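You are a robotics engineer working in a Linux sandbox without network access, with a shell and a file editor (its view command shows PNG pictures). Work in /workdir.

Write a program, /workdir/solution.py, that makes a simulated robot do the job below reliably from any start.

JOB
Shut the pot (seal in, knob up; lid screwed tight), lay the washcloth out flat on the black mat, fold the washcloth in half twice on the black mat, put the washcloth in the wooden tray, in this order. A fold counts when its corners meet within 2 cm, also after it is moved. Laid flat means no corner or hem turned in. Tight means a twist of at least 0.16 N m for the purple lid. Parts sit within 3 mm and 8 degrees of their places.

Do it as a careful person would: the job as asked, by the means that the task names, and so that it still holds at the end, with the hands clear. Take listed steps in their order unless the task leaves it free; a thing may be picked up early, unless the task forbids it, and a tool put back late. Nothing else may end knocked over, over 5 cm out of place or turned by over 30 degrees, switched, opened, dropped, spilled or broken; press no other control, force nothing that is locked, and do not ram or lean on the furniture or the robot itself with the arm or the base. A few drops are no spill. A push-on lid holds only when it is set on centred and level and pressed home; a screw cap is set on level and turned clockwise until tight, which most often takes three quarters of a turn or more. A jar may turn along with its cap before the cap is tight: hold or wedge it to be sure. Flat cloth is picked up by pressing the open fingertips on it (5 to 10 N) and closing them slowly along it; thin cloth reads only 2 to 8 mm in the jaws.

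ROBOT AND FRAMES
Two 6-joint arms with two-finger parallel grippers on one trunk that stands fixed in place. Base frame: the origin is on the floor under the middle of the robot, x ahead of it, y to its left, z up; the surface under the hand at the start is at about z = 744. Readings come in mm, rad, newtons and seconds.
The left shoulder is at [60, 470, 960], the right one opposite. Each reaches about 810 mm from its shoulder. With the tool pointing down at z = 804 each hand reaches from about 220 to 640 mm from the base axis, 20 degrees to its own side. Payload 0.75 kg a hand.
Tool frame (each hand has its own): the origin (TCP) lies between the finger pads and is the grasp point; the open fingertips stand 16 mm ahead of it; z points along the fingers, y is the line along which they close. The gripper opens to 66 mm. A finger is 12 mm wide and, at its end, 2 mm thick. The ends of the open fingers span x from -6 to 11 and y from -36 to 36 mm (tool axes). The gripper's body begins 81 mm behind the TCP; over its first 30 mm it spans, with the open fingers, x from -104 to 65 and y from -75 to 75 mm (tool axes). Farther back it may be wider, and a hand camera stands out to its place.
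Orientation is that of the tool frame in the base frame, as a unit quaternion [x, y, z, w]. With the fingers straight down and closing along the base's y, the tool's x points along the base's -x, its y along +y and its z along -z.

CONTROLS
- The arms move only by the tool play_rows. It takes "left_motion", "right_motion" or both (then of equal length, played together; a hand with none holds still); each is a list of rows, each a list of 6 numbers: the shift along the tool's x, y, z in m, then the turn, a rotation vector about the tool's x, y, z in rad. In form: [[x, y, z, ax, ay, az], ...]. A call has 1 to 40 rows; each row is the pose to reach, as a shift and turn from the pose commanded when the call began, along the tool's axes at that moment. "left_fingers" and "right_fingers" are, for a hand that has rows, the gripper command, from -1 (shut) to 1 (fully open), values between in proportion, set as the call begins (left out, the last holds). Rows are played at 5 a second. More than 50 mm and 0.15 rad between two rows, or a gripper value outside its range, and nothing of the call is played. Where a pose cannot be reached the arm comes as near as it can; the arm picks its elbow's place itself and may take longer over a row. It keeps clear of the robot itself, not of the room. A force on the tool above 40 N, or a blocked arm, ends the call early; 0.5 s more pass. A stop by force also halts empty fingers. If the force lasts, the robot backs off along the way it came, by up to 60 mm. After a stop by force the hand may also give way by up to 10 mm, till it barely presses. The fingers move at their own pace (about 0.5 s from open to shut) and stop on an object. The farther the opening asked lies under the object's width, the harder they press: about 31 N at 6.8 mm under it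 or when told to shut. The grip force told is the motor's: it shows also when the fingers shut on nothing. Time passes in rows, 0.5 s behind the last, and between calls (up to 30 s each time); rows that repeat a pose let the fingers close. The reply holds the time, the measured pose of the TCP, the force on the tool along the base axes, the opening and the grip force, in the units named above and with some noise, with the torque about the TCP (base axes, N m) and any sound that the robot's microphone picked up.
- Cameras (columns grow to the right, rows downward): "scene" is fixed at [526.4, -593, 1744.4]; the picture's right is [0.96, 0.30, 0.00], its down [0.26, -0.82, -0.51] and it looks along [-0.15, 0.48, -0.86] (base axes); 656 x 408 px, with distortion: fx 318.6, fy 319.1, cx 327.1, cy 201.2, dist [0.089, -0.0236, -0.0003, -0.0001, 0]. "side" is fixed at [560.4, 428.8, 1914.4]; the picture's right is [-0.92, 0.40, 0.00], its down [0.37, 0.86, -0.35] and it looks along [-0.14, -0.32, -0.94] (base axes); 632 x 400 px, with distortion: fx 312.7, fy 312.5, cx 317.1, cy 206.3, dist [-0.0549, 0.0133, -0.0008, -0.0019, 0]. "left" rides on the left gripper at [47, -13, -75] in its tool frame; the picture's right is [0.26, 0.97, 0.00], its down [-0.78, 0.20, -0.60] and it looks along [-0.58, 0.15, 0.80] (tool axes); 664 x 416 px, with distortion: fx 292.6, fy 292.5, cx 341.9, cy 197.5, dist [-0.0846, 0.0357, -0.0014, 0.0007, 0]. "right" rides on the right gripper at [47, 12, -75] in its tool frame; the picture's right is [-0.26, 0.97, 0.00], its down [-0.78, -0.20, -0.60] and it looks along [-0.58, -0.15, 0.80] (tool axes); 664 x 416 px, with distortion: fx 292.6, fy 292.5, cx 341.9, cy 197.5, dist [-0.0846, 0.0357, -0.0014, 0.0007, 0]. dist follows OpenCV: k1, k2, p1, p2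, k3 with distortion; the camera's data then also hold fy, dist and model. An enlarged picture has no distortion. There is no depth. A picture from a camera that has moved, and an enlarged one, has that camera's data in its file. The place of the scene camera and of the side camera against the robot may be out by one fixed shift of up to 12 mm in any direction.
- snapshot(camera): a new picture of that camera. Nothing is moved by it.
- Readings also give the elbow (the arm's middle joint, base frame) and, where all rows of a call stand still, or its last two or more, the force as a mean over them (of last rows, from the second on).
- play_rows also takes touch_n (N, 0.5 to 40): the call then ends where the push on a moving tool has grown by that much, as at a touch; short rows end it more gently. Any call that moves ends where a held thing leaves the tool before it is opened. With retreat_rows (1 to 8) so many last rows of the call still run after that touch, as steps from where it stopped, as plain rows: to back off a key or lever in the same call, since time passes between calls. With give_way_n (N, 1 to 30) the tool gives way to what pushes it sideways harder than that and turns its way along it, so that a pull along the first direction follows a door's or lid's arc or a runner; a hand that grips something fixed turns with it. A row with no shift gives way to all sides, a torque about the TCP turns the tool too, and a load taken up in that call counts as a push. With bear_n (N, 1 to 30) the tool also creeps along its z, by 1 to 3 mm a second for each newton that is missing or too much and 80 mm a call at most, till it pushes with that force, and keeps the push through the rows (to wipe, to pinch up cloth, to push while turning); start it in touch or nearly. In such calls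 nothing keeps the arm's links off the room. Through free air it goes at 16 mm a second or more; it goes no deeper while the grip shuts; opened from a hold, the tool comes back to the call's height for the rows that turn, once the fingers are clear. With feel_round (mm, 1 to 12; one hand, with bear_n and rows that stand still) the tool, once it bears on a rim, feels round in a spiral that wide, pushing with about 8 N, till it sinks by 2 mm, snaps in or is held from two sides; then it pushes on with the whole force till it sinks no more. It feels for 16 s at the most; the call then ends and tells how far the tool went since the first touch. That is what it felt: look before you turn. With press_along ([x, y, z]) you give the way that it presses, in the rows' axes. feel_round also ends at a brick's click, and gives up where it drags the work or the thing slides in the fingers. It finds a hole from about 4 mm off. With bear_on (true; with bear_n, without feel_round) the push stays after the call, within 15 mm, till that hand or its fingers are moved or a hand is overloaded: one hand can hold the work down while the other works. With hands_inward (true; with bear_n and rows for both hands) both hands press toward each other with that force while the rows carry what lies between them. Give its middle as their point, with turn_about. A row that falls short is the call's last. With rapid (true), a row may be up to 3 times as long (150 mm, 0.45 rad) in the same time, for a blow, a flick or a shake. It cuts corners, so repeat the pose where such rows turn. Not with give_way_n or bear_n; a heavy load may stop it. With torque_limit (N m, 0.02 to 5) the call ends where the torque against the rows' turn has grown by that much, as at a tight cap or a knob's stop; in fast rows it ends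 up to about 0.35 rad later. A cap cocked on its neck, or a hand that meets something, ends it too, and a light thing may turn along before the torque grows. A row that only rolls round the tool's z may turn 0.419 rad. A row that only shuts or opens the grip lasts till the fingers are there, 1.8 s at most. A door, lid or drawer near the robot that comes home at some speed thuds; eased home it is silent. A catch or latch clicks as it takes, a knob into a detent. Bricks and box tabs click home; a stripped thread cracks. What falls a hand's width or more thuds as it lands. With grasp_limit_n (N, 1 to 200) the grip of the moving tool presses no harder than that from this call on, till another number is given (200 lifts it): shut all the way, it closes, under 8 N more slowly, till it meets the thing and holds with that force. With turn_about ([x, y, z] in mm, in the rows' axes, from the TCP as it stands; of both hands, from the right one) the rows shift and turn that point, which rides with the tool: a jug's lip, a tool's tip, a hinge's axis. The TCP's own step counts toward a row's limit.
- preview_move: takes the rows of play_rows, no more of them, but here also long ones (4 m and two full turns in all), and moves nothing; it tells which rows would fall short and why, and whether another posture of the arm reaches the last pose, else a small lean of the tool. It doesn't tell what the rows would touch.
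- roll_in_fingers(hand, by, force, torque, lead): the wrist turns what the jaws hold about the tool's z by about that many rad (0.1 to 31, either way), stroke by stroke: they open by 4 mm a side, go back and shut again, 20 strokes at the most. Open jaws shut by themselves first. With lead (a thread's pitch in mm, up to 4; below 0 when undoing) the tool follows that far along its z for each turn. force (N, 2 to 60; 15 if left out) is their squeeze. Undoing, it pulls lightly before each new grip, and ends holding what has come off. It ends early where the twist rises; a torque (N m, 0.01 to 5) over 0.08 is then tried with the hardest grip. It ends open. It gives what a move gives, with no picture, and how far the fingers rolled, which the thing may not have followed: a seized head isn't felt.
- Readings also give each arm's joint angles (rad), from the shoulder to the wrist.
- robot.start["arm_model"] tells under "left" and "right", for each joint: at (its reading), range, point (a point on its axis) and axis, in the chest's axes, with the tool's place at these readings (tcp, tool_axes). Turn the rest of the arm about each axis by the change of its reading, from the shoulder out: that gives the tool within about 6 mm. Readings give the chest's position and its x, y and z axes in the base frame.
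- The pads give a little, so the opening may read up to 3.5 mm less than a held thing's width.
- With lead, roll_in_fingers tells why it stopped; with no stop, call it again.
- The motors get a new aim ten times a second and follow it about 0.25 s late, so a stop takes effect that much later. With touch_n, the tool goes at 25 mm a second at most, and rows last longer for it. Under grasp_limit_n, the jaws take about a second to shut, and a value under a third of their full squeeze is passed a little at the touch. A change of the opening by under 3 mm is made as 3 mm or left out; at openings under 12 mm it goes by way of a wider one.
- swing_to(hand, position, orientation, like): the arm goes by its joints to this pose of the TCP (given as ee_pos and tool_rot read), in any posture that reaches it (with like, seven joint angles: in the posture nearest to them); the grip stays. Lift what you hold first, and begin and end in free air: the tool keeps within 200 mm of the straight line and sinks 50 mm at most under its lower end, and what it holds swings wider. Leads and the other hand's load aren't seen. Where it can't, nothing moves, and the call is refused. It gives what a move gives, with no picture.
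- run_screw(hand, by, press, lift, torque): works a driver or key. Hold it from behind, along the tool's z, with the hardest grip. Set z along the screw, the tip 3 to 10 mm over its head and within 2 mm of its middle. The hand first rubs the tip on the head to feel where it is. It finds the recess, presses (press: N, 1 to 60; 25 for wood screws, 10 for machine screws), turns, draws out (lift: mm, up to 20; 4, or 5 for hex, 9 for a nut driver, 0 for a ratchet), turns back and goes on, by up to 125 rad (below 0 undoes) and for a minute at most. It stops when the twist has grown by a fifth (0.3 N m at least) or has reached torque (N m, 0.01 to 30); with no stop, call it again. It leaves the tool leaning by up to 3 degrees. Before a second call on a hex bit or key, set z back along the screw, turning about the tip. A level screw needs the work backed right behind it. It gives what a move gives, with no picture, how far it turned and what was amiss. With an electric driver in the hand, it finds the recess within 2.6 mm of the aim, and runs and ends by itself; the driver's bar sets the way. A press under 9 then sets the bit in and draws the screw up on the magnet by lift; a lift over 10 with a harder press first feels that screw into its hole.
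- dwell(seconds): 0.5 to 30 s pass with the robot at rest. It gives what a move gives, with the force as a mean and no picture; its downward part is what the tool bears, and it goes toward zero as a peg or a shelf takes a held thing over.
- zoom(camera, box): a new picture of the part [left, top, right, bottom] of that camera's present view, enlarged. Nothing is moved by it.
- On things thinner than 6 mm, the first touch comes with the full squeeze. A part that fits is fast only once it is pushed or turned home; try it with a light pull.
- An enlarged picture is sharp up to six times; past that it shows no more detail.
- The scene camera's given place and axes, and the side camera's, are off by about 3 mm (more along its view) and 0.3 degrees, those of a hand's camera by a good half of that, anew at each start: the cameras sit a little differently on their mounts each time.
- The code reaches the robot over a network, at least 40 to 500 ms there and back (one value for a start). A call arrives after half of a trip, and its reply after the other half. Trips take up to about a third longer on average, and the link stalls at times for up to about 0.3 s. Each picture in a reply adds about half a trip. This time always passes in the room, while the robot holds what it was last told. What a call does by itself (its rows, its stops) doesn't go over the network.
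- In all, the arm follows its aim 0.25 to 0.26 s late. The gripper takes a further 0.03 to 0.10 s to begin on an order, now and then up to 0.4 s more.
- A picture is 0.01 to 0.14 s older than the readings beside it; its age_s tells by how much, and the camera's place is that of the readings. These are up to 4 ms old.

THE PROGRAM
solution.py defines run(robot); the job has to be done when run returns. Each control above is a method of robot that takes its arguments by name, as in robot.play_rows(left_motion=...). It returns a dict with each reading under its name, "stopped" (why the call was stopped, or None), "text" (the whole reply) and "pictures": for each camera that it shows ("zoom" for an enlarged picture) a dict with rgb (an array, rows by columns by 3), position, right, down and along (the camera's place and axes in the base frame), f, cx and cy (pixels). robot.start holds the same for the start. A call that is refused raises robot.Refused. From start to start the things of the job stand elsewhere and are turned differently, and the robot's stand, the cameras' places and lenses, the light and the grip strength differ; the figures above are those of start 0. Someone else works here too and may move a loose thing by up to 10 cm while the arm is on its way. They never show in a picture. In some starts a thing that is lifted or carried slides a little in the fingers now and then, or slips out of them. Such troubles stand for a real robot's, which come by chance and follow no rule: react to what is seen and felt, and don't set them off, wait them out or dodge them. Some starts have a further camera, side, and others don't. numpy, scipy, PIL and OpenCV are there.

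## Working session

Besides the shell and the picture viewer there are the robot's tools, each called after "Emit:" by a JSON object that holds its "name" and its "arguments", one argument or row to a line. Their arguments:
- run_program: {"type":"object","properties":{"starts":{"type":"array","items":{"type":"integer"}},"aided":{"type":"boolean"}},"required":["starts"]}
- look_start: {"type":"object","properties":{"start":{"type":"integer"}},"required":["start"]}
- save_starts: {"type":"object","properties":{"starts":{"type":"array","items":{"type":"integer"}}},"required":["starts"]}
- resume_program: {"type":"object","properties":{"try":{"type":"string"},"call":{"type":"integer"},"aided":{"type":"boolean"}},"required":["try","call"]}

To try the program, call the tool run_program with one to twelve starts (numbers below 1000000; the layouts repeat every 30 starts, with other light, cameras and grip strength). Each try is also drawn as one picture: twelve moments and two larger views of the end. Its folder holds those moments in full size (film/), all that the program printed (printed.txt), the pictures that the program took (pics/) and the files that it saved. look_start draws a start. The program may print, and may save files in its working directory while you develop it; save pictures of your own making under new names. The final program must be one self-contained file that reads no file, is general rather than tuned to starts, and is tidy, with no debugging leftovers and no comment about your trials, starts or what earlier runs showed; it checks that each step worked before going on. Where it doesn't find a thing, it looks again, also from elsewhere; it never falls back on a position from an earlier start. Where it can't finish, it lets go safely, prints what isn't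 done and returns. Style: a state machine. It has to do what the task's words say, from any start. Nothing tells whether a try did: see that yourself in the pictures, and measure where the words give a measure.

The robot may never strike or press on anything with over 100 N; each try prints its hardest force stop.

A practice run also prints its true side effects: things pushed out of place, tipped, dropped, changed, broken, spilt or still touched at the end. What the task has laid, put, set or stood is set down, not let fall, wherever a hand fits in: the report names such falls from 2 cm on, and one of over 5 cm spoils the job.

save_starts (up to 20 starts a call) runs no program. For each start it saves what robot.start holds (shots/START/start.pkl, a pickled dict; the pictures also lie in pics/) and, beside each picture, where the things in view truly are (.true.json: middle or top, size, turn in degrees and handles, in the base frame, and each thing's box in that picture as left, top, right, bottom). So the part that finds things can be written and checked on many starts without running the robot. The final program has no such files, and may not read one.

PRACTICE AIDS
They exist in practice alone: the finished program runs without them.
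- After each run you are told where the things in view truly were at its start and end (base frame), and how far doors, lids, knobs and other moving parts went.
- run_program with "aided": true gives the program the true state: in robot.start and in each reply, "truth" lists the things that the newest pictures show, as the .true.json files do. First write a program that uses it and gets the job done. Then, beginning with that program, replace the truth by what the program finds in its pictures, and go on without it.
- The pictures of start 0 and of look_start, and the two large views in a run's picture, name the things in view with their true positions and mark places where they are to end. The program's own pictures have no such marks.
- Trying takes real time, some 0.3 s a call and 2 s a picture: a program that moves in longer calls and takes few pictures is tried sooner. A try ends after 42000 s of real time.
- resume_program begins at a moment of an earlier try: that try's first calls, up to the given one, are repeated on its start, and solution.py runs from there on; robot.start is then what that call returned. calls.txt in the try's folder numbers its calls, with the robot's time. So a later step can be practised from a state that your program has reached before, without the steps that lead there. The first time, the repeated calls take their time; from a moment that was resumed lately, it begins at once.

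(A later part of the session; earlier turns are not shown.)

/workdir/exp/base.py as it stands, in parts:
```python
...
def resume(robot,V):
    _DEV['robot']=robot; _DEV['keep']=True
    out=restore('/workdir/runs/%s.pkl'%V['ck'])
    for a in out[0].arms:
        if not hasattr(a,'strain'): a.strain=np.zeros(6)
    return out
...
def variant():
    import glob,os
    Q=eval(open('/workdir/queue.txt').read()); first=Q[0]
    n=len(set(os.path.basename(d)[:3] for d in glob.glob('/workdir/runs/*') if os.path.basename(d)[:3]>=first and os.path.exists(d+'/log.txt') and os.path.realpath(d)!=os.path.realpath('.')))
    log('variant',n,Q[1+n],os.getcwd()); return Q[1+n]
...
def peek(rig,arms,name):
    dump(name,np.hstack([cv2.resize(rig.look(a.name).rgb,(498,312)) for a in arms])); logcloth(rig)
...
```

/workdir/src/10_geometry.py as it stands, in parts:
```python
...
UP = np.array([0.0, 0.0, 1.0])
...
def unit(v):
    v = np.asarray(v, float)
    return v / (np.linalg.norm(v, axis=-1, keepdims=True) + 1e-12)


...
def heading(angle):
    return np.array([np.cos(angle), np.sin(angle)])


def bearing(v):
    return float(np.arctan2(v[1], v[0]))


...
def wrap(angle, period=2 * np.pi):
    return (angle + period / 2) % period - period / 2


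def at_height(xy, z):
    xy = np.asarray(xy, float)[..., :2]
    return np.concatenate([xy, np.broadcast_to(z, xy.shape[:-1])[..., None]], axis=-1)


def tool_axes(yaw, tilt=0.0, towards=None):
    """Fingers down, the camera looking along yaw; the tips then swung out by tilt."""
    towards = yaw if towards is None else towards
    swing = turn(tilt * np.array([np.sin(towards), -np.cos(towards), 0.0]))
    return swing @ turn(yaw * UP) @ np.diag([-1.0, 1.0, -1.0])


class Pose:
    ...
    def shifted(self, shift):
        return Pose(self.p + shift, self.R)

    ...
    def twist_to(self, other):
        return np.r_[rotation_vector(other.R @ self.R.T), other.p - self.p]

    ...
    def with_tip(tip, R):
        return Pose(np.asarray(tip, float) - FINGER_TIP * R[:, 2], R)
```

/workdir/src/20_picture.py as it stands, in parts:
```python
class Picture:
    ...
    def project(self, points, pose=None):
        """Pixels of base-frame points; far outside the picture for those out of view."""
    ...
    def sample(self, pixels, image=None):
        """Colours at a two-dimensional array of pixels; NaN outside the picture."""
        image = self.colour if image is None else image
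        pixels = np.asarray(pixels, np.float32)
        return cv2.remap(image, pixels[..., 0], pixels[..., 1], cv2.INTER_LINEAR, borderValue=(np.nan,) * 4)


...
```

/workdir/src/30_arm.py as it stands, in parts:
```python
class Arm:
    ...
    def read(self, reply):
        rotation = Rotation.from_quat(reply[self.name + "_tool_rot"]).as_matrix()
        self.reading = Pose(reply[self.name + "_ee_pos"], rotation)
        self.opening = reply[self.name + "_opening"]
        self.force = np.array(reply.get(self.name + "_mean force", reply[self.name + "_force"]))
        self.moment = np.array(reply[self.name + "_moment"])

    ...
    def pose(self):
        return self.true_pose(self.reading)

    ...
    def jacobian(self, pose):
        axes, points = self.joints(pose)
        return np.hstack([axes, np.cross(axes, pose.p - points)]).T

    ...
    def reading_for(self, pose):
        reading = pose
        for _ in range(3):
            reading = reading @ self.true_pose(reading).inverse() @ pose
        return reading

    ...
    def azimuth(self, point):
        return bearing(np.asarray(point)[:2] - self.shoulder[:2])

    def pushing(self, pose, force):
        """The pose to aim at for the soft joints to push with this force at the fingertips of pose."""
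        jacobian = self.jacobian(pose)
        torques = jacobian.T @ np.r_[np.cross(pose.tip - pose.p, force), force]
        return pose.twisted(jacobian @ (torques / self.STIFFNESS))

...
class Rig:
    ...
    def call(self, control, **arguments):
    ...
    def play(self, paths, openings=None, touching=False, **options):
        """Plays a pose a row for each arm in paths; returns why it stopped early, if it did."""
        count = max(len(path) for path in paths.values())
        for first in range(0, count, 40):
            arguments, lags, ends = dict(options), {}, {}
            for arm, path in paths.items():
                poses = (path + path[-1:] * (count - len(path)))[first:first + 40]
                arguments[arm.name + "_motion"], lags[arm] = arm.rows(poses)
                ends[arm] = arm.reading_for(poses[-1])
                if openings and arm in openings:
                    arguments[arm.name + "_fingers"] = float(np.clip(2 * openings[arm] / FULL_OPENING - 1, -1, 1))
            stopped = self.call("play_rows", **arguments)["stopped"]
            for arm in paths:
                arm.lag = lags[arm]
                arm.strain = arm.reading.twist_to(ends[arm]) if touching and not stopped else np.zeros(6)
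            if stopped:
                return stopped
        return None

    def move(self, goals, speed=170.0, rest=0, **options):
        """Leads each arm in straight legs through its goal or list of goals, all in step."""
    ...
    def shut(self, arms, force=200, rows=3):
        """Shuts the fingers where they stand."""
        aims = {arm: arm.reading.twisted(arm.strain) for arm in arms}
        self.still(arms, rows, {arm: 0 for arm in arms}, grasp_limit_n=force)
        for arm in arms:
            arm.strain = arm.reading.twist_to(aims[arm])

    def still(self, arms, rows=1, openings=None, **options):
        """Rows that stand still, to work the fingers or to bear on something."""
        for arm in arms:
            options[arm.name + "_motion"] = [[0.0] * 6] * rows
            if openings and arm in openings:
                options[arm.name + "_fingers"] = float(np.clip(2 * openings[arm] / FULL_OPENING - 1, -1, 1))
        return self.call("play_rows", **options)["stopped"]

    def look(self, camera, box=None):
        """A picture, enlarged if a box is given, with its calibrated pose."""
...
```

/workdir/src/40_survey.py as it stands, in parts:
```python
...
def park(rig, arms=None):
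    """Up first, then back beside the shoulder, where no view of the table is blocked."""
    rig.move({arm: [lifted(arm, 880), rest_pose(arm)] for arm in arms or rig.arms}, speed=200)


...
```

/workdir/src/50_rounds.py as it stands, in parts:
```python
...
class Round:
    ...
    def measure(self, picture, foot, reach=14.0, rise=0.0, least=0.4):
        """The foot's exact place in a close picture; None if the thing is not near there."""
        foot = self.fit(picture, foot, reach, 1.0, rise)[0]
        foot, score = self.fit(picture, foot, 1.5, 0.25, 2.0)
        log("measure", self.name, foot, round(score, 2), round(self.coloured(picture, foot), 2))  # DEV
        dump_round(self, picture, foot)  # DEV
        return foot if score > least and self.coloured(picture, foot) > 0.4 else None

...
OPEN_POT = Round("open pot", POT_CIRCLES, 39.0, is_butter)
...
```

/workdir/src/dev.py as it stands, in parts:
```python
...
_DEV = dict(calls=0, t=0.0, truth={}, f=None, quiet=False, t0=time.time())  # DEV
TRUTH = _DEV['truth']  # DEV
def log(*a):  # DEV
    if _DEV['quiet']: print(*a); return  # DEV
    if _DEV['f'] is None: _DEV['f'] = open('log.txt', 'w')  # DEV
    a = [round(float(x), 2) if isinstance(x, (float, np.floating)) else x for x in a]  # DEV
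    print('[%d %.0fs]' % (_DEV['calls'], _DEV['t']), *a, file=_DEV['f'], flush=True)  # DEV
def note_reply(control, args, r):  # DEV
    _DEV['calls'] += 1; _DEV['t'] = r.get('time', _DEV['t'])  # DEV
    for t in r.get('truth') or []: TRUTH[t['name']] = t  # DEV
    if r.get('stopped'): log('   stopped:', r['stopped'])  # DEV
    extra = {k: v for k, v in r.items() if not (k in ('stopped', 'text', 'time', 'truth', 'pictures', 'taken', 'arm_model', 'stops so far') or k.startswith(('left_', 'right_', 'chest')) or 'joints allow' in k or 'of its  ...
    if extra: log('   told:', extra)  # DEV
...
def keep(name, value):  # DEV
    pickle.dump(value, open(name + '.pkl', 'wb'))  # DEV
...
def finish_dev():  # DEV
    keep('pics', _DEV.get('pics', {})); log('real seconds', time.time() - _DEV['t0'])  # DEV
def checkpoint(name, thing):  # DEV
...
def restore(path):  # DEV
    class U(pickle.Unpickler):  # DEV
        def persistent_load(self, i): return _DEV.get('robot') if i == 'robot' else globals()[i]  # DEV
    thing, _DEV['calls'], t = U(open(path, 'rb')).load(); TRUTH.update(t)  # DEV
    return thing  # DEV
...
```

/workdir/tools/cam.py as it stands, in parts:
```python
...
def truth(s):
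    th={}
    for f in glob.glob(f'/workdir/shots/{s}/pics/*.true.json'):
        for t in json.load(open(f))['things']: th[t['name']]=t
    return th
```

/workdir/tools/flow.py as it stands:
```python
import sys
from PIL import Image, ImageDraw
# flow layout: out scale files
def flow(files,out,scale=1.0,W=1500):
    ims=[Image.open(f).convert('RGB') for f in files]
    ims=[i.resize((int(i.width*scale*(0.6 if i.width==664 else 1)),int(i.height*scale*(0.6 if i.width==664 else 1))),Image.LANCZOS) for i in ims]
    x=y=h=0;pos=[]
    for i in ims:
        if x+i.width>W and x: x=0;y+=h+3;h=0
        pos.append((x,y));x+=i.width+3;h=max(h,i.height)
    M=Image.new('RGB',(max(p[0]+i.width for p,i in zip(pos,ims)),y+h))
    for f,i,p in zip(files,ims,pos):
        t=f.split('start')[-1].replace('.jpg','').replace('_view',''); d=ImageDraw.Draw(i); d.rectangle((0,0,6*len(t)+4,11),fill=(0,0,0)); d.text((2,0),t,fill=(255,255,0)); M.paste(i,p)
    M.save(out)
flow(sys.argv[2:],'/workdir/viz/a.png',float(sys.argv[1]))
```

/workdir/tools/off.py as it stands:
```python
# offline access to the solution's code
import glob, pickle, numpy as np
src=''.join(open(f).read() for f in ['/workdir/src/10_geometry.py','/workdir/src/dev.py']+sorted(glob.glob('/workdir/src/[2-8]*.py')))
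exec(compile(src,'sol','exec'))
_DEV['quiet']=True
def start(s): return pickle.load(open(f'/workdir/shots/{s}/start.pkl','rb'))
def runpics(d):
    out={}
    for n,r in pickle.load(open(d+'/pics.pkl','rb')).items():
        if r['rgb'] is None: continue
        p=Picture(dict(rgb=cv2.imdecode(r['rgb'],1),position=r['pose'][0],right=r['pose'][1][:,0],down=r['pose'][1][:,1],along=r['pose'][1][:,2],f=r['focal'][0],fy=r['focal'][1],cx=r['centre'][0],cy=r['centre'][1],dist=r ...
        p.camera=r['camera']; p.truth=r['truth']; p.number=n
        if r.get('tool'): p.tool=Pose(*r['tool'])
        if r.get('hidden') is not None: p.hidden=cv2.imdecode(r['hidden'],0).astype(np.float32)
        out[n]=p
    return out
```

```bash
cd /workdir && ./lg 029_start17 | grep -v calibrate; W=150 ./lg 029_start0 029_start3 029_start11 | grep -v "calibrate\|File\|settle\|^  *[a-z^]" ; python3 tools/flow.py 1 runs/029_start17/d0*.jpg runs/029_start0/d0*seal*.jpg runs/029_start3/d0*seal*.jpg
```

```text
== 029_start17
[21 24s] spot open pot [385.1 330.1 740. ]
[21 24s] grip yaw -46.18 tilt 0.0 cost 0.39
[23 28s]    settle [ 2.1 -0.2  1.1] [-0.2  0.2 -0. ]
[24 29s]    settle [-0.4 -0.6 -0.3] [-0.  -0.2  0.1]
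[25 30s]    settle [-1.6  0.1 -0.7] [0.1 0.1 0.1]
[26 30s] measure open pot [385.1 330.3 740. ] 0.62 1.0
[26 30s]   T body butter pot [381.0, 340.0, 766.0] yaw 1.0 tilt 0 [740.0, 792.0] {}
[26 30s] spot seal [371.1 260.6 740. ]
[26 30s] grip yaw -56.85 tilt 0.0 cost 0.12
[28 34s]    settle [-1.1 -1.2 -0.4] [-0.1 -0.3  0.1]
[29 36s]    settle [ 0.1 -0.3  1.2] [ 0.1  0.  -0.2]
[30 37s]    settle [ 1.1  0.4 -0.2] [ 0.1  0.  -0.1]
[31 37s] measure seal [371.5 260.  739.5] 0.82 1.0
[32 38s]    settle [-0.9  0.3 -1.4] [-0.1  0.1  0.4]
[33 40s]    settle [-0.8  0.7  0.1] [ 0.   0.2 -0.5]
[34 41s]    settle [ 1.3 -0.3  0.9] [ 0.  -0.2 -0. ]
[35 42s]    settle [-2.5  0.1 -0.6] [ 0.   0.4 -0. ]
[36 44s]    settle [ 2.6 -1.4  1. ] [-0.1 -0.6  0.4]
[37 45s]    settle [-0.9  0.6 -0.5] [-0.   0.3 -0. ]
[38 46s] picked seal 11.5 [-1.   0.6 -1. ]
[40 50s]    settle [-1.1  1.4  0.1] [ 0.3  0.2 -0.2]
[41 51s]    settle [ 1.  -1.5  0.8] [-0.3 -0.3 -0.1]
[42 52s]    settle [-1.9  1.2 -0.8] [0.3 0.3 0.3]
[43 52s] measure seal [385.9 252.6 814.8] 0.41 0.41
[43 52s] held [ 1.1 -0.6 21. ] [ 2.2  0.5 20.9]
[44 52s] measure open pot [384.8 330.1 739.5] 0.58 1.0
[46 56s]    settle [0.4 0.2 0.5] [ 0.2 -0.3 -0.1]
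[47 57s]    settle [0.8 0.5 0.6] [-0.4 -0.1 -0.1]
[48 58s]    settle [-0.5 -0.1  0.5] [-0.   0.1 -0.1]
[49 60s] down off [ 1.9 -0.5  8.6] F [-4.6  1.8 18.9] M [ 3. 19.  5.] open 11.5
[50 61s] push 6 off [ 2.4 -0.2  7.7] F [-3.4  1.9 23.5] M [ 4. 18. -1.] open 11.5
[51 63s] push 14 off [ 2.3 -0.   5.8] F [-1.4  0.7 26.1] M [ 1.  6. -4.] open 11.5
[52 64s] push 27 off [1.7 0.5 2. ] F [ 3.3 -1.3 31.7] M [48. 25. -1.] open 11.7
[53 66s] ease off [0.1 0.3 2.6] F [-1.7  0.6 -1.9] M [-9. -7.  5.] open 11.5
[55 69s]    settle [ 0.2 -0.2 -0.2] [ 0.1 -0.5  0.1]
[57 70s] measure sealed pot [384.7 330.4 740. ] 0.58 1.0
[57 70s]   T body butter pot [380.0, 340.0, 766.0] yaw 1.0 tilt 0 [740.0, 792.0] {}
[57 70s]   T white seal [380.0, 340.0, 792.0] yaw -73.0 tilt 0 [786.0, 799.0] {}
[57 70s] spot lid [415.6 430.6 740. ]
[57 70s] grip yaw -6.31 tilt 0.0 cost 0.0
[59 74s]    settle [-0.7  0.6  1.2] [-0.1 -0.   0.1]
[60 75s]    settle [1.7 1.1 0.8] [ 0.2 -0.4 -0.1]
[61 76s]    settle [-2.5  0.1 -1.5] [0.  0.3 0.1]
[62 76s] measure lid [416.4 430.6 740. ] 0.77 0.93
[63 78s]    settle [ 1.8 -0.2  0.5] [-0.   0.1 -0.4]
[64 79s]    settle [-0.5 -0.2 -0.8] [-0.  -0.1  0.1]
[65 80s]    settle [-0.  -0.   0.5] [-0.   0.1  0.1]
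[66 82s]    settle [-0.6  0.2  0.1] [-0.   0.2  0.1]
[67 83s] picked lid 52.7 [-0.3  0.2  0.4]
[69 87s]    settle [-1.4  0.4 -0.3] [-0.1  0.   0.1]
[70 88s]    settle [ 0.7 -0.4  1.7] [-0.1 -0.2  0.1]
[71 90s]    settle [-0.1 -0.3  0.1] [-0.1  0.1  0.1]
[72 90s] measure lid [383.8 252.6 812.9] 0.6 1.0
[72 90s] held [ 0.4  0.1 21.6] [ 0.5 -0.  22.6]
[73 90s] measure sealed pot [384.6 330.7 739.5] 0.54 1.0
[75 93s]    settle [ 0.7 -0.  -1.1] [ 0.4 -0.2  0. ]
[76 94s]    settle [ 0.4 -0.5  0.3] [-0.2 -0.1 -0.1]
[77 96s]    settle [-0.6  0.8  0.3] [0.2 0.3 0.5]
[78 97s] lid 0 off [-0.6 -0.3  1.2] F [ 0.7 -0.8  1.7] M [ 3. 12.  3.] open 52.7
[79 98s] lid 4 off [-0.6 -0.4 -3.2] F [ 0.8 -0.3  2. ] M [ 4. 11.  0.] open 52.7
[80 100s] lid 8 off [-0.4 -0.1 -4.6] F [-1.2  0.9 10. ] M [ 9. 15.  3.] open 52.7
[81 101s] lid 12 off [ 0.5 -0.6 -4.7] F [-4.4  1.9 18.9] M [ 7. 19.  0.] open 52.7
[82 101s] cloth [[641, 364, 741], [663, 284, 741], [562, 430, 741], [634, 512, 742]] open 0.27 top 797.0
[82 101s]   T body butter pot [381.0, 340.0, 766.0] yaw 1.0 tilt 0 [740.0, 792.0] {}
[82 101s]   T purple lid [381.0, 340.0, 798.0] yaw 86.0 tilt 0 [787.0, 808.0] {}
[84 104s] cloth [[641, 364, 741], [663, 284, 741], [562, 430, 741], [634, 512, 742]] open 0.27 top 797.0
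[84 104s]   T body butter pot [381.0, 340.0, 766.0] yaw 1.0 tilt 0 [740.0, 792.0] {}
[84 104s]   T purple lid [381.0, 340.0, 798.0] yaw 86.0 tilt 0 [787.0, 808.0] {}
[84 104s] real seconds 108.96
== 029_start0
[21 27s] spot open pot [314.2 375.5 740. ]
[21 27s] grip yaw -20.4 tilt 0.0 cost 0.33
[26 34s] measure open pot [315.4 371.5 739.5] 0.65 1.0
[26 34s]   T body butter pot [329.0, 371.0, 766.0] yaw -95.0 tilt 0 [740.0, 792.0] {}
[26 34s] spot seal [394.2 623.  740. ]
[26 34s] grip yaw -26.96 tilt 0.0 cost 0.27
[29 39s] measure seal [395.4 623.7 739.5] 0.78 0.82
[35 48s] picked seal 11.3 [-1.8 -1.  -0.2]
[40 56s] measure seal [320.4 294.3 814.4] 0.35 0.24
[40 56s] Traceback (most recent call last):
         ~~~~^^^^^^^
              ~~~~~~~^^^^^^^^^^^^^^^^^^^^^^^^
<run_path>.Trouble: the seal does not sit in the fingers

[40 56s] real seconds 46.71
== 029_start3
[21 24s] spot open pot [439.1 363.2 740. ]
[21 24s] grip yaw -9.99 tilt 0.0 cost 0.23
[26 30s] measure open pot [443.7 363.5 740.5] 0.68 0.99
[26 30s]   T body butter pot [446.0, 355.0, 766.0] yaw 69.0 tilt 0 [740.0, 792.0] {}
[26 30s] spot seal [411.6 547.2 740. ]
[26 30s] grip yaw 12.4 tilt 0.0 cost 0.0
[31 37s] measure seal [413.7 546.1 740.5] 0.86 0.94
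[38 46s] picked seal 11.6 [ 0.7 -0.5  0.7]
[43 52s] measure seal [452.4 285.5 814.1] 0.37 0.26
[43 52s] Traceback (most recent call last):
         ~~~~^^^^^^^
              ~~~~~~~^^^^^^^^^^^^^^^^^^^^^^^^
<run_path>.Trouble: the seal does not sit in the fingers

[43 52s] real seconds 45.97
== 029_start11
[21 29s] spot open pot [290.3 309.  740. ]
[21 29s] grip yaw -40.72 tilt 0.0 cost 0.3
[26 37s] measure open pot [298.8 321.7 740. ] 0.04 0.0
[28 41s] spot open pot None
[30 45s] spot open pot [364.8 268.5 740. ]
[30 45s] grip yaw -4.84 tilt 0.0 cost 0.62
[35 53s] measure open pot [364.7 268.5 739.5] 0.63 1.0
[35 53s]   T body butter pot [372.0, 261.0, 766.0] yaw -163.0 tilt 0 [740.0, 792.0] {}
[35 53s] spot seal None
[35 53s] spot seal [222.8 438.5 740. ]
[35 53s] grip yaw -11.02 tilt -0.15 cost 0.0
[40 62s] measure seal [223.8 436.8 739. ] 0.78 0.74
[45 70s] picked seal 11.5 [-0.6 -0.4 -0.5]
[50 78s] measure seal [349.5 193.5 813.4] 0.45 0.4
[50 78s] Traceback (most recent call last):
         ~~~~^^^^^^^
              ~~~~~~~^^^^^^^^^^^^^^^^^^^^^^^^
<run_path>.Trouble: the seal does not sit in the fingers

[50 78s] real seconds 62.92
```

View /workdir/viz/a.png

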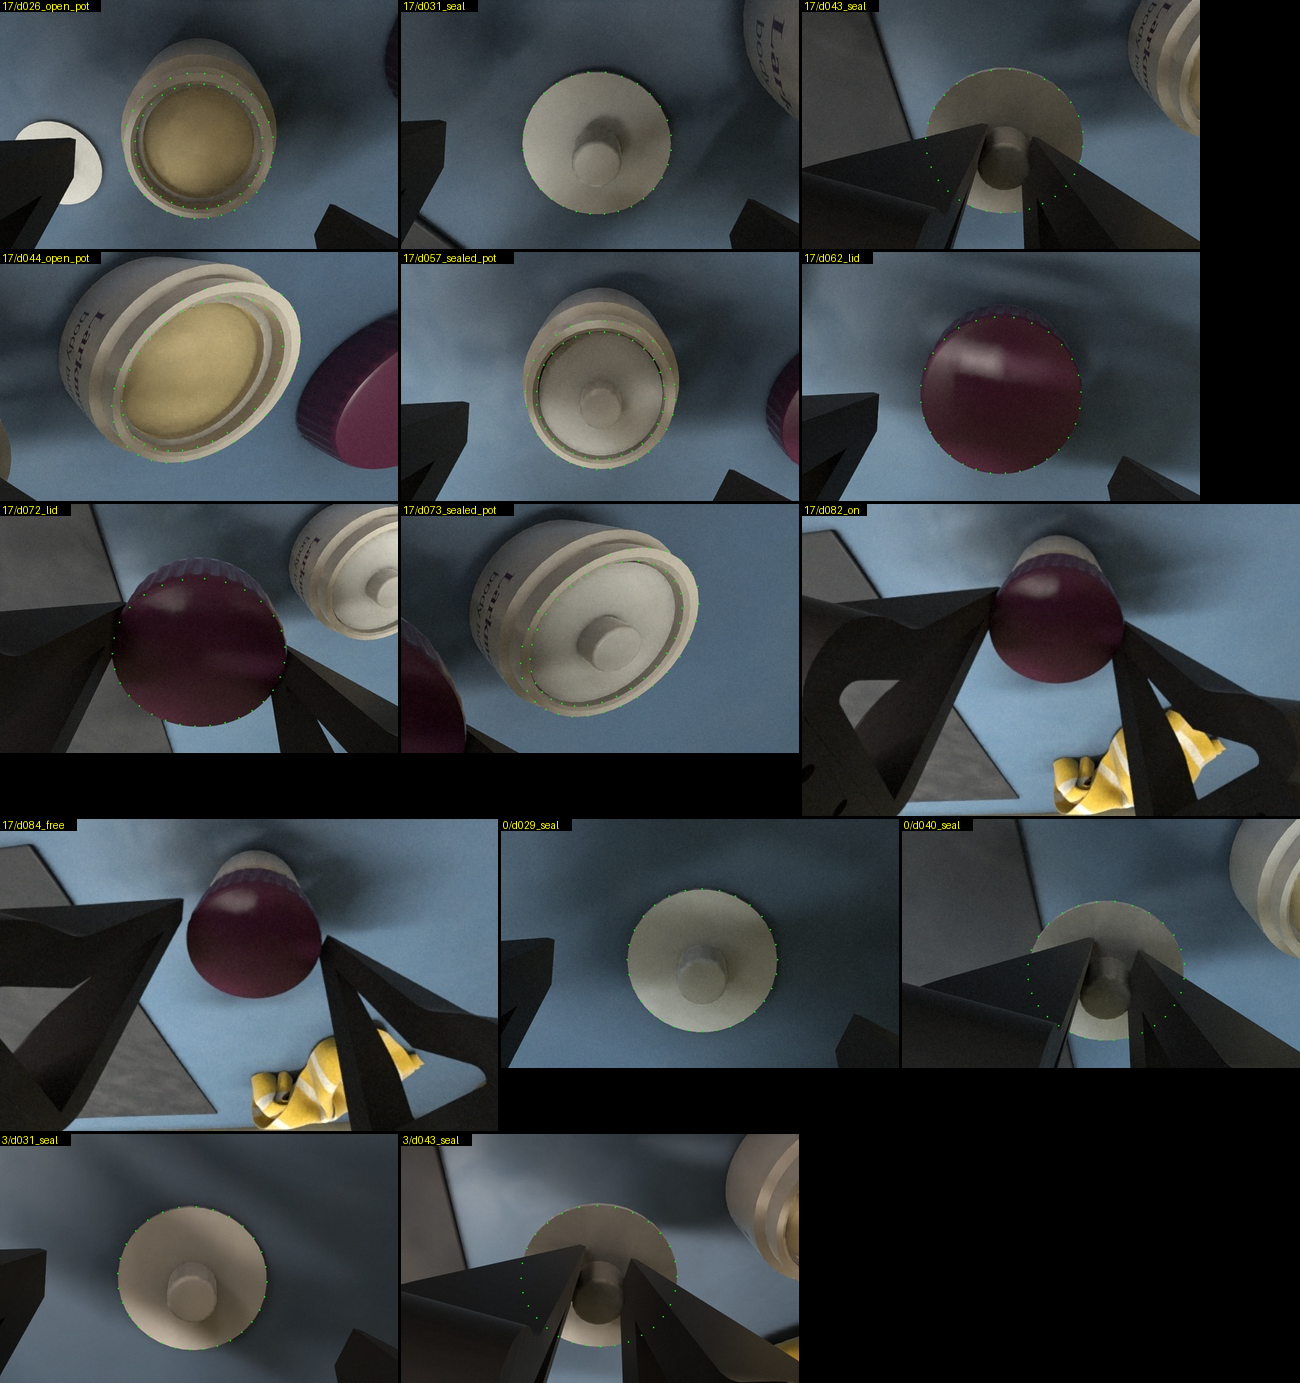

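```bash
cd /workdir && sed -n 35,37p runs/029_start17/calls.txt | cut -c1-600; cat > /tmp/b.py <<'E'
import sys; sys.path.insert(0,'tools')
from off import *
import off; off.log=lambda *a:None
for s,n in ((0,53),(3,53),(11,53)):
    P=runpics('runs/028_start%d'%s); rig,mat=restore('runs/028_start%d/ck_cal.pkl'%s); p=P[n]
    c0=at_height(np.array(p.truth['body butter pot']['centre'][:2])+rig.off[:2],740); f=OPEN_POT.measure(p,c0)
    d=unit((f-p.pose.p)[:2]); zs=np.arange(794,774,-.25)
    a=bearing(d)+np.linspace(-.3,.3,15)
    pts=at_height(f[:2]+21*heading(a).T[None]+0*zs[:,None,None],zs[:,None]+0*a)
    l=p.sample(p.project(pts))[...,2].mean(1); g=np.diff(l)
    print(s,f[2],[(float(zs[i]-.125),round(float(g[i]),2)) for i in range(1,len(g)-1) if abs(g[i])>.02 and abs(g[i])>=abs(g[i-1]) and abs(g[i])>=abs(g[i+1])])
E
python3 /tmp/b.py
```

```text
35 42.2 s play_rows
36 43.5 s play_rows
37 44.7 s play_rows
0 740.0 [(792.625, -0.07), (790.875, -0.17), (785.875, 0.1), (784.875, 0.03), (783.875, -0.12), (780.875, 0.08), (780.125, 0.04)]
3 740.5 [(793.125, -0.08), (791.375, -0.2), (786.625, -0.05), (785.875, 0.23), (784.625, -0.16), (781.375, 0.11)]
11 740.5 [(793.125, -0.09), (791.375, -0.17), (785.875, 0.07), (784.375, -0.12), (781.375, 0.1)]
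```

```bash
cd /workdir
python3 - <<'E'
s=open('/workdir/src/30_arm.py').read()
s=s.replace('''                arm.lag = lags[arm]
''','''                note_lag(arm, lags[arm], ends[arm], paths[arm], touching or stopped)  # DEV
                arm.lag = lags[arm]
''')
open('/workdir/src/30_arm.py','w').write(s)
s=open('/workdir/src/dev.py').read()
s=s.replace("keep('pics', _DEV.get('pics', {}));","keep('pics', _DEV.get('pics', {})); keep('lags', _DEV.get('lags', []));")
s+='''def note_lag(arm, lag, end, path, bad):  # DEV
    e = np.linalg.lstsq(arm.jacobian(arm.reading), arm.reading.twist_to(end), rcond=None)[0]  # DEV
    _DEV.setdefault('lags', []).append(dict(n=_DEV['calls'], arm=arm.name, old=arm.lag, new=lag, e=e, rows=len(path), rest=sum(p is path[-1] for p in path) - 1, bad=bool(bad) or bool(arm.strain.any()), p=arm.reading.p, q=_DEV['reply'].get(arm.name + '_joint angles')))  # DEV
'''
s=s.replace("    _DEV['calls'] += 1;","    _DEV['reply'] = r; _DEV['calls'] += 1;")
open('/workdir/src/dev.py','w').write(s)
E
cat > exp/p3.py <<'E'
def tr(rig,*names):
    for n in names: t=TRUTH[n]; log('  T',n,t['centre'],'yaw',t['yaw'],'tilt',t['tilt'],t['foot_top_z'],{k:v for k,v in t.items() if k not in('name','centre','yaw','tilt','foot_top_z','size','box')})
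def main(robot):
    V=variant(); rig,mat,W,pot,level=resume(robot,V); L,R=rig.arms; POT='body butter pot'
    az=L.azimuth(pot); top=pot+UP*68
    def rec(tag): log(tag,'off',L.pose.tip-top,'yaw',np.degrees(wrap(bearing(-L.pose.R[:,0])-az)),'F',L.force,'M',L.moment*100,'open',L.opening)
    def at(a,dz=0): return Pose.with_tip(top+UP*(dz-14),tool_axes(az+a))
    rig.move({L:L.pose.shifted(UP*25)},speed=60)
    for stroke in range(3):
        rig.move({L:[at(0,25),at(2.0,25),at(2.0,12)]},rest=1,openings={L:66}); rig.move({L:at(2.0)},speed=30,rest=2); rec('at')
        rig.shut([L]); rec('shut'); G=L.pose
        rig.move({L:L.pushing(G,-UP*V['F'])},speed=30,rest=2,touching=True); rec('pressed')
        for k in range(8):
            s=rig.call('play_rows',left_motion=[[0,0,0,0,0,.125*i] for i in range(1,5)],torque_limit=V['T'])['stopped']; rec('turn')
            rig.look('left'); tr(rig,POT,'purple lid')
            if s: break
        L.strain=L.reading.twist_to(L.reading_for(L.pushing(L.pose,-UP*V['F'])))
        log(rig.reply['text'][:300] if 'text' in rig.reply else '')
        rig.move({L:L.pose},speed=40,rest=1); rec('eased')
        rig.still([L],3,{L:66}); rig.move({L:L.pose.shifted(UP*25)},speed=60)
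        if s: break
    peek(rig,[L],'end'); tr(rig,POT,'purple lid'); park(rig,[L])
E
./mk exp/base.py exp/p3.py; echo "['030',dict(ck='029_start17/ck_on',F=25,T=0.3)]" > queue.txt
```

```text
(no output)
```

Emit:
{"name": "resume_program", "arguments": {
  "try": "029_start17",
  "call": 84,
  "aided": true
}}

```text
start 17: the program ran to its end; ended at 211 s after 72 calls; force stops 1, the hardest at 51 N; side effects: none; picture: runs/030_start17/film.png
truly, at the start (base frame, mm): body butter pot middle [381.0, 340.0, 766.0], turned 1.0 degrees; white seal middle [367.0, 270.0, 746.0], turned -107.0 degrees; purple lid middle [412.0, 439.0, 750.0], turned 103.0 degrees; washcloth middle [634.0, 390.0, 760.0], its own corners [[635.0, 375.0, 741.0], [657.0, 295.0, 741.0], [556.0, 441.0, 741.0], [628.0, 523.0, 742.0]], 27% lying open; black mat top [540.0, 0.0, 744.0], turned -90.0 degrees; cloth tray top [494.0, -378.0, 746.0], turned -89.0 degrees
truly, at the end (base frame, mm): body butter pot middle [402.0, 339.0, 766.0], turned 18.0 degrees; white seal middle [402.0, 339.0, 792.0], turned -56.0 degrees; purple lid middle [402.0, 339.0, 793.0], turned 28.0 degrees; washcloth middle [634.0, 390.0, 760.0], its own corners [[635.0, 375.0, 741.0], [657.0, 295.0, 741.0], [556.0, 441.0, 741.0], [628.0, 523.0, 742.0]], 27% lying open; black mat top [540.0, 0.0, 744.0], turned -90.0 degrees; cloth tray top [494.0, -378.0, 746.0], turned -89.0 degrees; wooden tray middle [494.0, -378.0, 754.0], turned -89.0 degrees
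```

```bash
cd /workdir && W=170 ./lg 030 | sed 's/body butter //; s/purple //; s/ {}//'
```

```text
== 030
[87 111s] at off [ -1.4   0.4 -15.1] yaw 114.7 F [ 0.6 -0.1  1.8] M [-1. -3.  3.] open 65.5
[88 113s] shut off [ -2.2   0.5 -15.2] yaw 114.7 F [-0.1  0.3  3.1] M [-3.  6.  0.] open 52.2
[89 115s] pressed off [ -2.    0.8 -15.2] yaw 114.7 F [ 1.9 -1.4 25.9] M [-23.  -2.   5.] open 52.2
[90 116s] turn off [ -1.9   1.  -15.5] yaw 86.81 F [ 2.1 -2.1 22.5] M [-33. -49.  13.] open 52.2
[91 116s]   T pot [378.0, 340.0, 766.0] yaw 1.0 tilt 0 [740.0, 792.0]
[91 116s]   T lid [378.0, 340.0, 798.0] yaw 59.0 tilt 0 [787.0, 808.0]
[92 118s] turn off [ -1.7   0.8 -15.8] yaw 58.17 F [ 5.  -2.  23.9] M [-18.  -3.   8.] open 52.2
[93 118s]   T pot [377.0, 340.0, 766.0] yaw 0.0 tilt 0 [740.0, 792.0]
[93 118s]   T lid [377.0, 340.0, 797.0] yaw 30.0 tilt 0 [787.0, 808.0]
[94 120s] turn off [ -2.5   0.7 -16.3] yaw 29.23 F [ 2.8 -1.8 22.9] M [18. -8.  2.] open 52.2
[95 120s]   T pot [376.0, 340.0, 766.0] yaw -1.0 tilt 0 [740.0, 792.0]
[95 120s]   T lid [376.0, 340.0, 797.0] yaw 1.0 tilt 0 [786.0, 807.0]
[96 121s] turn off [ -3.1   0.1 -16.9] yaw 0.65 F [ 2.5 -2.7 23.1] M [  5. -19.  11.] open 52.2
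[97 121s]   T pot [376.0, 340.0, 766.0] yaw -2.0 tilt 0 [740.0, 792.0]
[97 121s]   T lid [376.0, 340.0, 797.0] yaw -27.0 tilt 0 [786.0, 807.0]
[98 123s] turn off [ -4.4  -0.  -17.4] yaw -28.49 F [ 0.1 -1.7 23.1] M [ 32. -48.   0.] open 52.2
[99 123s]   T pot [375.0, 341.0, 766.0] yaw -4.0 tilt 0 [740.0, 792.0]
[99 123s]   T lid [375.0, 341.0, 796.0] yaw -56.0 tilt 0 [786.0, 807.0]
[100 125s] turn off [ -5.1  -0.6 -18.1] yaw -56.95 F [ 2.4 -2.8 23.1] M [ 19. -24.   5.] open 52.2
[101 125s]   T pot [375.0, 341.0, 766.0] yaw -4.0 tilt 0 [740.0, 792.0]
[101 125s]   T lid [375.0, 341.0, 796.0] yaw -85.0 tilt 0 [785.0, 807.0]
[102 126s] turn off [ -5.7  -0.3 -18.2] yaw -85.66 F [ 0.5 -3.5 20.2] M [  5. -53.   4.] open 52.2
[103 126s]   T pot [375.0, 341.0, 766.0] yaw -4.0 tilt 0 [740.0, 792.0]
[103 126s]   T lid [375.0, 341.0, 796.0] yaw -113.0 tilt 0 [785.0, 806.0]
[104 128s] turn off [ -6.6  -0.  -18.5] yaw -114.18 F [-0.1 -3.  20.8] M [-16. -49.   9.] open 52.2
[105 128s]   T pot [375.0, 341.0, 766.0] yaw -4.0 tilt 0 [740.0, 792.0]
[105 128s]   T lid [375.0, 341.0, 795.0] yaw -142.0 tilt 0 [785.0, 806.0]
[105 128s] taken
[106 130s] eased off [ -3.1   1.2 -15.5] yaw -114.54 F [ 0.2 -0.1 -5.6] M [ -3. -11.  -4.] open 52.2
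[110 146s] at off [  2.2  -0.9 -10.1] yaw 113.88 F [-1.1  0.6  1.3] M [ 1. -2. -3.] open 66.0
[111 147s] shut off [  2.2  -1.  -10.1] yaw 114.13 F [-1.5  0.8  2.5] M [ 0. -9.  3.] open 54.1
[112 149s] pressed off [  1.9  -0.5 -10.7] yaw 114.13 F [ 2.  -0.9 26.4] M [ 1.  8. -4.] open 54.1
[113 151s] turn off [  2.2  -0.6 -11. ] yaw 86.14 F [ 2.4 -2.  23.4] M [-8. 10.  4.] open 54.1
[114 151s]   T pot [382.0, 338.0, 766.0] yaw -5.0 tilt 0 [740.0, 792.0]
[114 151s]   T lid [382.0, 338.0, 795.0] yaw -170.0 tilt 0 [785.0, 806.0]
[115 152s] turn off [  2.2  -1.1 -11.4] yaw 57.91 F [ 2.5 -0.7 23.9] M [-14.  -4.   3.] open 54.1
[116 152s]   T pot [381.0, 338.0, 766.0] yaw -5.0 tilt 0 [740.0, 792.0]
[116 152s]   T lid [381.0, 338.0, 795.0] yaw 162.0 tilt 0 [784.0, 805.0]
[117 154s] turn off [  2.3  -1.4 -12. ] yaw 29.0 F [ 1.7 -1.7 22.4] M [-16. -14.   6.] open 54.1
[118 154s]   T pot [381.0, 338.0, 766.0] yaw -5.0 tilt 0 [740.0, 792.0]
[118 154s]   T lid [381.0, 338.0, 794.0] yaw 132.0 tilt 0 [784.0, 805.0]
[119 156s] turn off [  1.9  -2.2 -12.6] yaw -0.17 F [ 3.8 -2.9 23.7] M [-3. 12. -1.] open 54.1
[120 156s]   T pot [380.0, 338.0, 766.0] yaw -5.0 tilt 0 [740.0, 792.0]
[120 156s]   T lid [380.0, 338.0, 794.0] yaw 104.0 tilt 0 [784.0, 805.0]
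[121 158s] turn off [  0.9  -2.5 -13. ] yaw -28.48 F [ 4.4 -4.6 22.1] M [-8. 14.  5.] open 54.1
[122 158s]   T pot [380.0, 339.0, 766.0] yaw -6.0 tilt 0 [740.0, 792.0]
[122 158s]   T lid [380.0, 339.0, 794.0] yaw 75.0 tilt 0 [783.0, 804.0]
[123 159s] turn off [  0.1  -2.9 -13.2] yaw -57.35 F [ 2.3 -2.5 22.5] M [-6.  1.  7.] open 54.1
[124 159s]   T pot [380.0, 339.0, 766.0] yaw -6.0 tilt 0 [740.0, 792.0]
[124 159s]   T lid [380.0, 339.0, 793.0] yaw 47.0 tilt 0 [783.0, 804.0]
[125 161s] turn off [ -0.6  -3.  -13.5] yaw -85.91 F [ 1.3 -2.5 20.4] M [-14. -19.  10.] open 54.1
[126 161s]   T pot [380.0, 339.0, 766.0] yaw -6.0 tilt 0 [740.0, 792.0]
[126 161s]   T lid [380.0, 339.0, 793.0] yaw 18.0 tilt 0 [783.0, 804.0]
[127 163s] turn off [ -1.4   0.1 -15.2] yaw -113.31 F [-0.2 -1.2 21.8] M [-10.  -3.  22.] open 54.1
[128 163s]   T pot [380.0, 341.0, 766.0] yaw -19.0 tilt 0 [740.0, 792.0]
[128 163s]   T lid [380.0, 341.0, 793.0] yaw -9.0 tilt 0 [783.0, 804.0]
[128 163s] taken
[129 164s] eased off [  1.8  -1.3 -10.7] yaw -115.16 F [-0.4 -1.1 -6.3] M [  1. -10.  -2.] open 54.1
[133 180s] at off [ 4.8 -8.1 -4.6] yaw 112.57 F [-2.7 -2.3 14.8] M [ -5. -59. -14.] open 66.0
[134 186s] shut off [ 5.1 -7.1 -3. ] yaw 113.87 F [-3.7 -0.9 20.5] M [ -7. -37.   0.] open 34.3
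[135 189s]    stopped: stopped in row 6 (left hand): the force on the tool passed its limit at 51 N (the readings are from after the stop); the commanded pose is now the 
[135 189s] pressed off [ 5.3 -7.3 -2.7] yaw 114.11 F [-0.3 -2.7 37.6] M [ -2. -12.   1.] open 36.8
[136 190s] turn off [ 4.4 -6.2 -2.5] yaw 85.47 F [-1.4 -0.4  0.8] M [-4. -3. -2.] open 34.7
[137 190s]   T pot [397.0, 339.0, 766.0] yaw 21.0 tilt 0 [740.0, 792.0]
[137 190s]   T lid [397.0, 339.0, 793.0] yaw 32.0 tilt 0 [783.0, 804.0]
[138 192s] turn off [ 4.4 -6.4 -2.4] yaw 56.84 F [-0.4 -0.3 -0.1] M [7. 2. 2.] open 34.5
[139 192s]   T pot [400.0, 340.0, 766.0] yaw 19.0 tilt 0 [740.0, 792.0]
[139 192s]   T lid [400.0, 340.0, 793.0] yaw 29.0 tilt 0 [783.0, 804.0]
[140 193s] turn off [ 4.4 -6.5 -2.4] yaw 28.2 F [-1.5  0.8  0.3] M [-3. -2. -1.] open 34.5
[141 193s]   T pot [401.0, 340.0, 766.0] yaw 18.0 tilt 0 [740.0, 792.0]
[141 193s]   T lid [401.0, 340.0, 793.0] yaw 28.0 tilt 0 [783.0, 804.0]
[142 195s] turn off [ 5.3 -6.3 -2.8] yaw -0.29 F [-0.1 -0.2  0.4] M [ 2. 13.  0.] open 34.5
[143 195s]   T pot [401.0, 340.0, 766.0] yaw 18.0 tilt 0 [740.0, 792.0]
[143 195s]   T lid [401.0, 340.0, 793.0] yaw 28.0 tilt 0 [783.0, 804.0]
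[144 197s] turn off [ 5.  -6.4 -2.9] yaw -29.12 F [-2.5  0.   0. ] M [ -2. -11.  -3.] open 34.5
[145 197s]   T pot [401.0, 340.0, 766.0] yaw 18.0 tilt 0 [740.0, 792.0]
[145 197s]   T lid [401.0, 340.0, 793.0] yaw 28.0 tilt 0 [783.0, 804.0]
[146 198s] turn off [ 5.7 -6.4 -2.9] yaw -58.02 F [0.4 0.  0.5] M [ 6. 10. -7.] open 34.5
[147 198s]   T pot [401.0, 340.0, 766.0] yaw 18.0 tilt 0 [740.0, 792.0]
[147 198s]   T lid [401.0, 340.0, 793.0] yaw 28.0 tilt 0 [783.0, 804.0]
[148 200s] turn off [ 4.1 -6.5 -3. ] yaw -86.48 F [-0.2  0.6  0.8] M [-2. -2.  4.] open 34.5
[149 200s]   T pot [401.0, 340.0, 766.0] yaw 18.0 tilt 0 [740.0, 792.0]
[149 200s]   T lid [401.0, 340.0, 793.0] yaw 28.0 tilt 0 [783.0, 804.0]
[150 202s] turn off [ 4.2 -6.5 -2.9] yaw -114.79 F [-1.9  1.2  0.8] M [-1. -2. -4.] open 34.7
[151 202s]   T pot [402.0, 339.0, 766.0] yaw 18.0 tilt 0 [740.0, 792.0]
[151 202s]   T lid [402.0, 339.0, 793.0] yaw 28.0 tilt 0 [783.0, 804.0]
[151 202s] taken
[152 204s] eased off [ 23.1 -14.4  18.9] yaw -115.13 F [ 0.   0.6 -3.1] M [ 2. -6. -1.] open 34.5
[155 206s] cloth [[641, 364, 741], [663, 284, 741], [562, 430, 741], [634, 512, 742]] open 0.27 top 797.0
[155 206s]   T pot [402.0, 339.0, 766.0] yaw 18.0 tilt 0 [740.0, 792.0]
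[155 206s]   T lid [402.0, 339.0, 793.0] yaw 28.0 tilt 0 [783.0, 804.0]
[156 211s] real seconds 221.38
```

```bash
cd /workdir && grep -n "" runs/030_start17/calls.txt | sed -n '104,112p;127,137p'; ls runs/030_start17/film | head -20
```

```text
104:104 127.9 s play_rows
105:105 128.0 s snapshot
106:106 129.6 s play_rows
107:107 131.5 s play_rows
108:108 132.7 s play_rows
109:109 140.6 s play_rows
110:110 145.8 s play_rows
111:111 147.3 s play_rows
112:112 149.1 s play_rows
127:127 162.6 s play_rows
128:128 162.7 s snapshot
129:129 164.2 s play_rows
130:130 166.1 s play_rows
131:131 167.3 s play_rows
132:132 175.2 s play_rows
133:133 180.5 s play_rows
134:134 186.5 s play_rows
135:135 188.6 s play_rows
136:136 190.1 s play_rows
137:137 190.2 s snapshot
00_0s.png
01_18s.png
02_34s.png
03_45s.png
04_61s.png
05_79s.png
06_97s.png
07_116s.png
08_141s.png
09_158s.png
10_186s.png
11_211s.png
```

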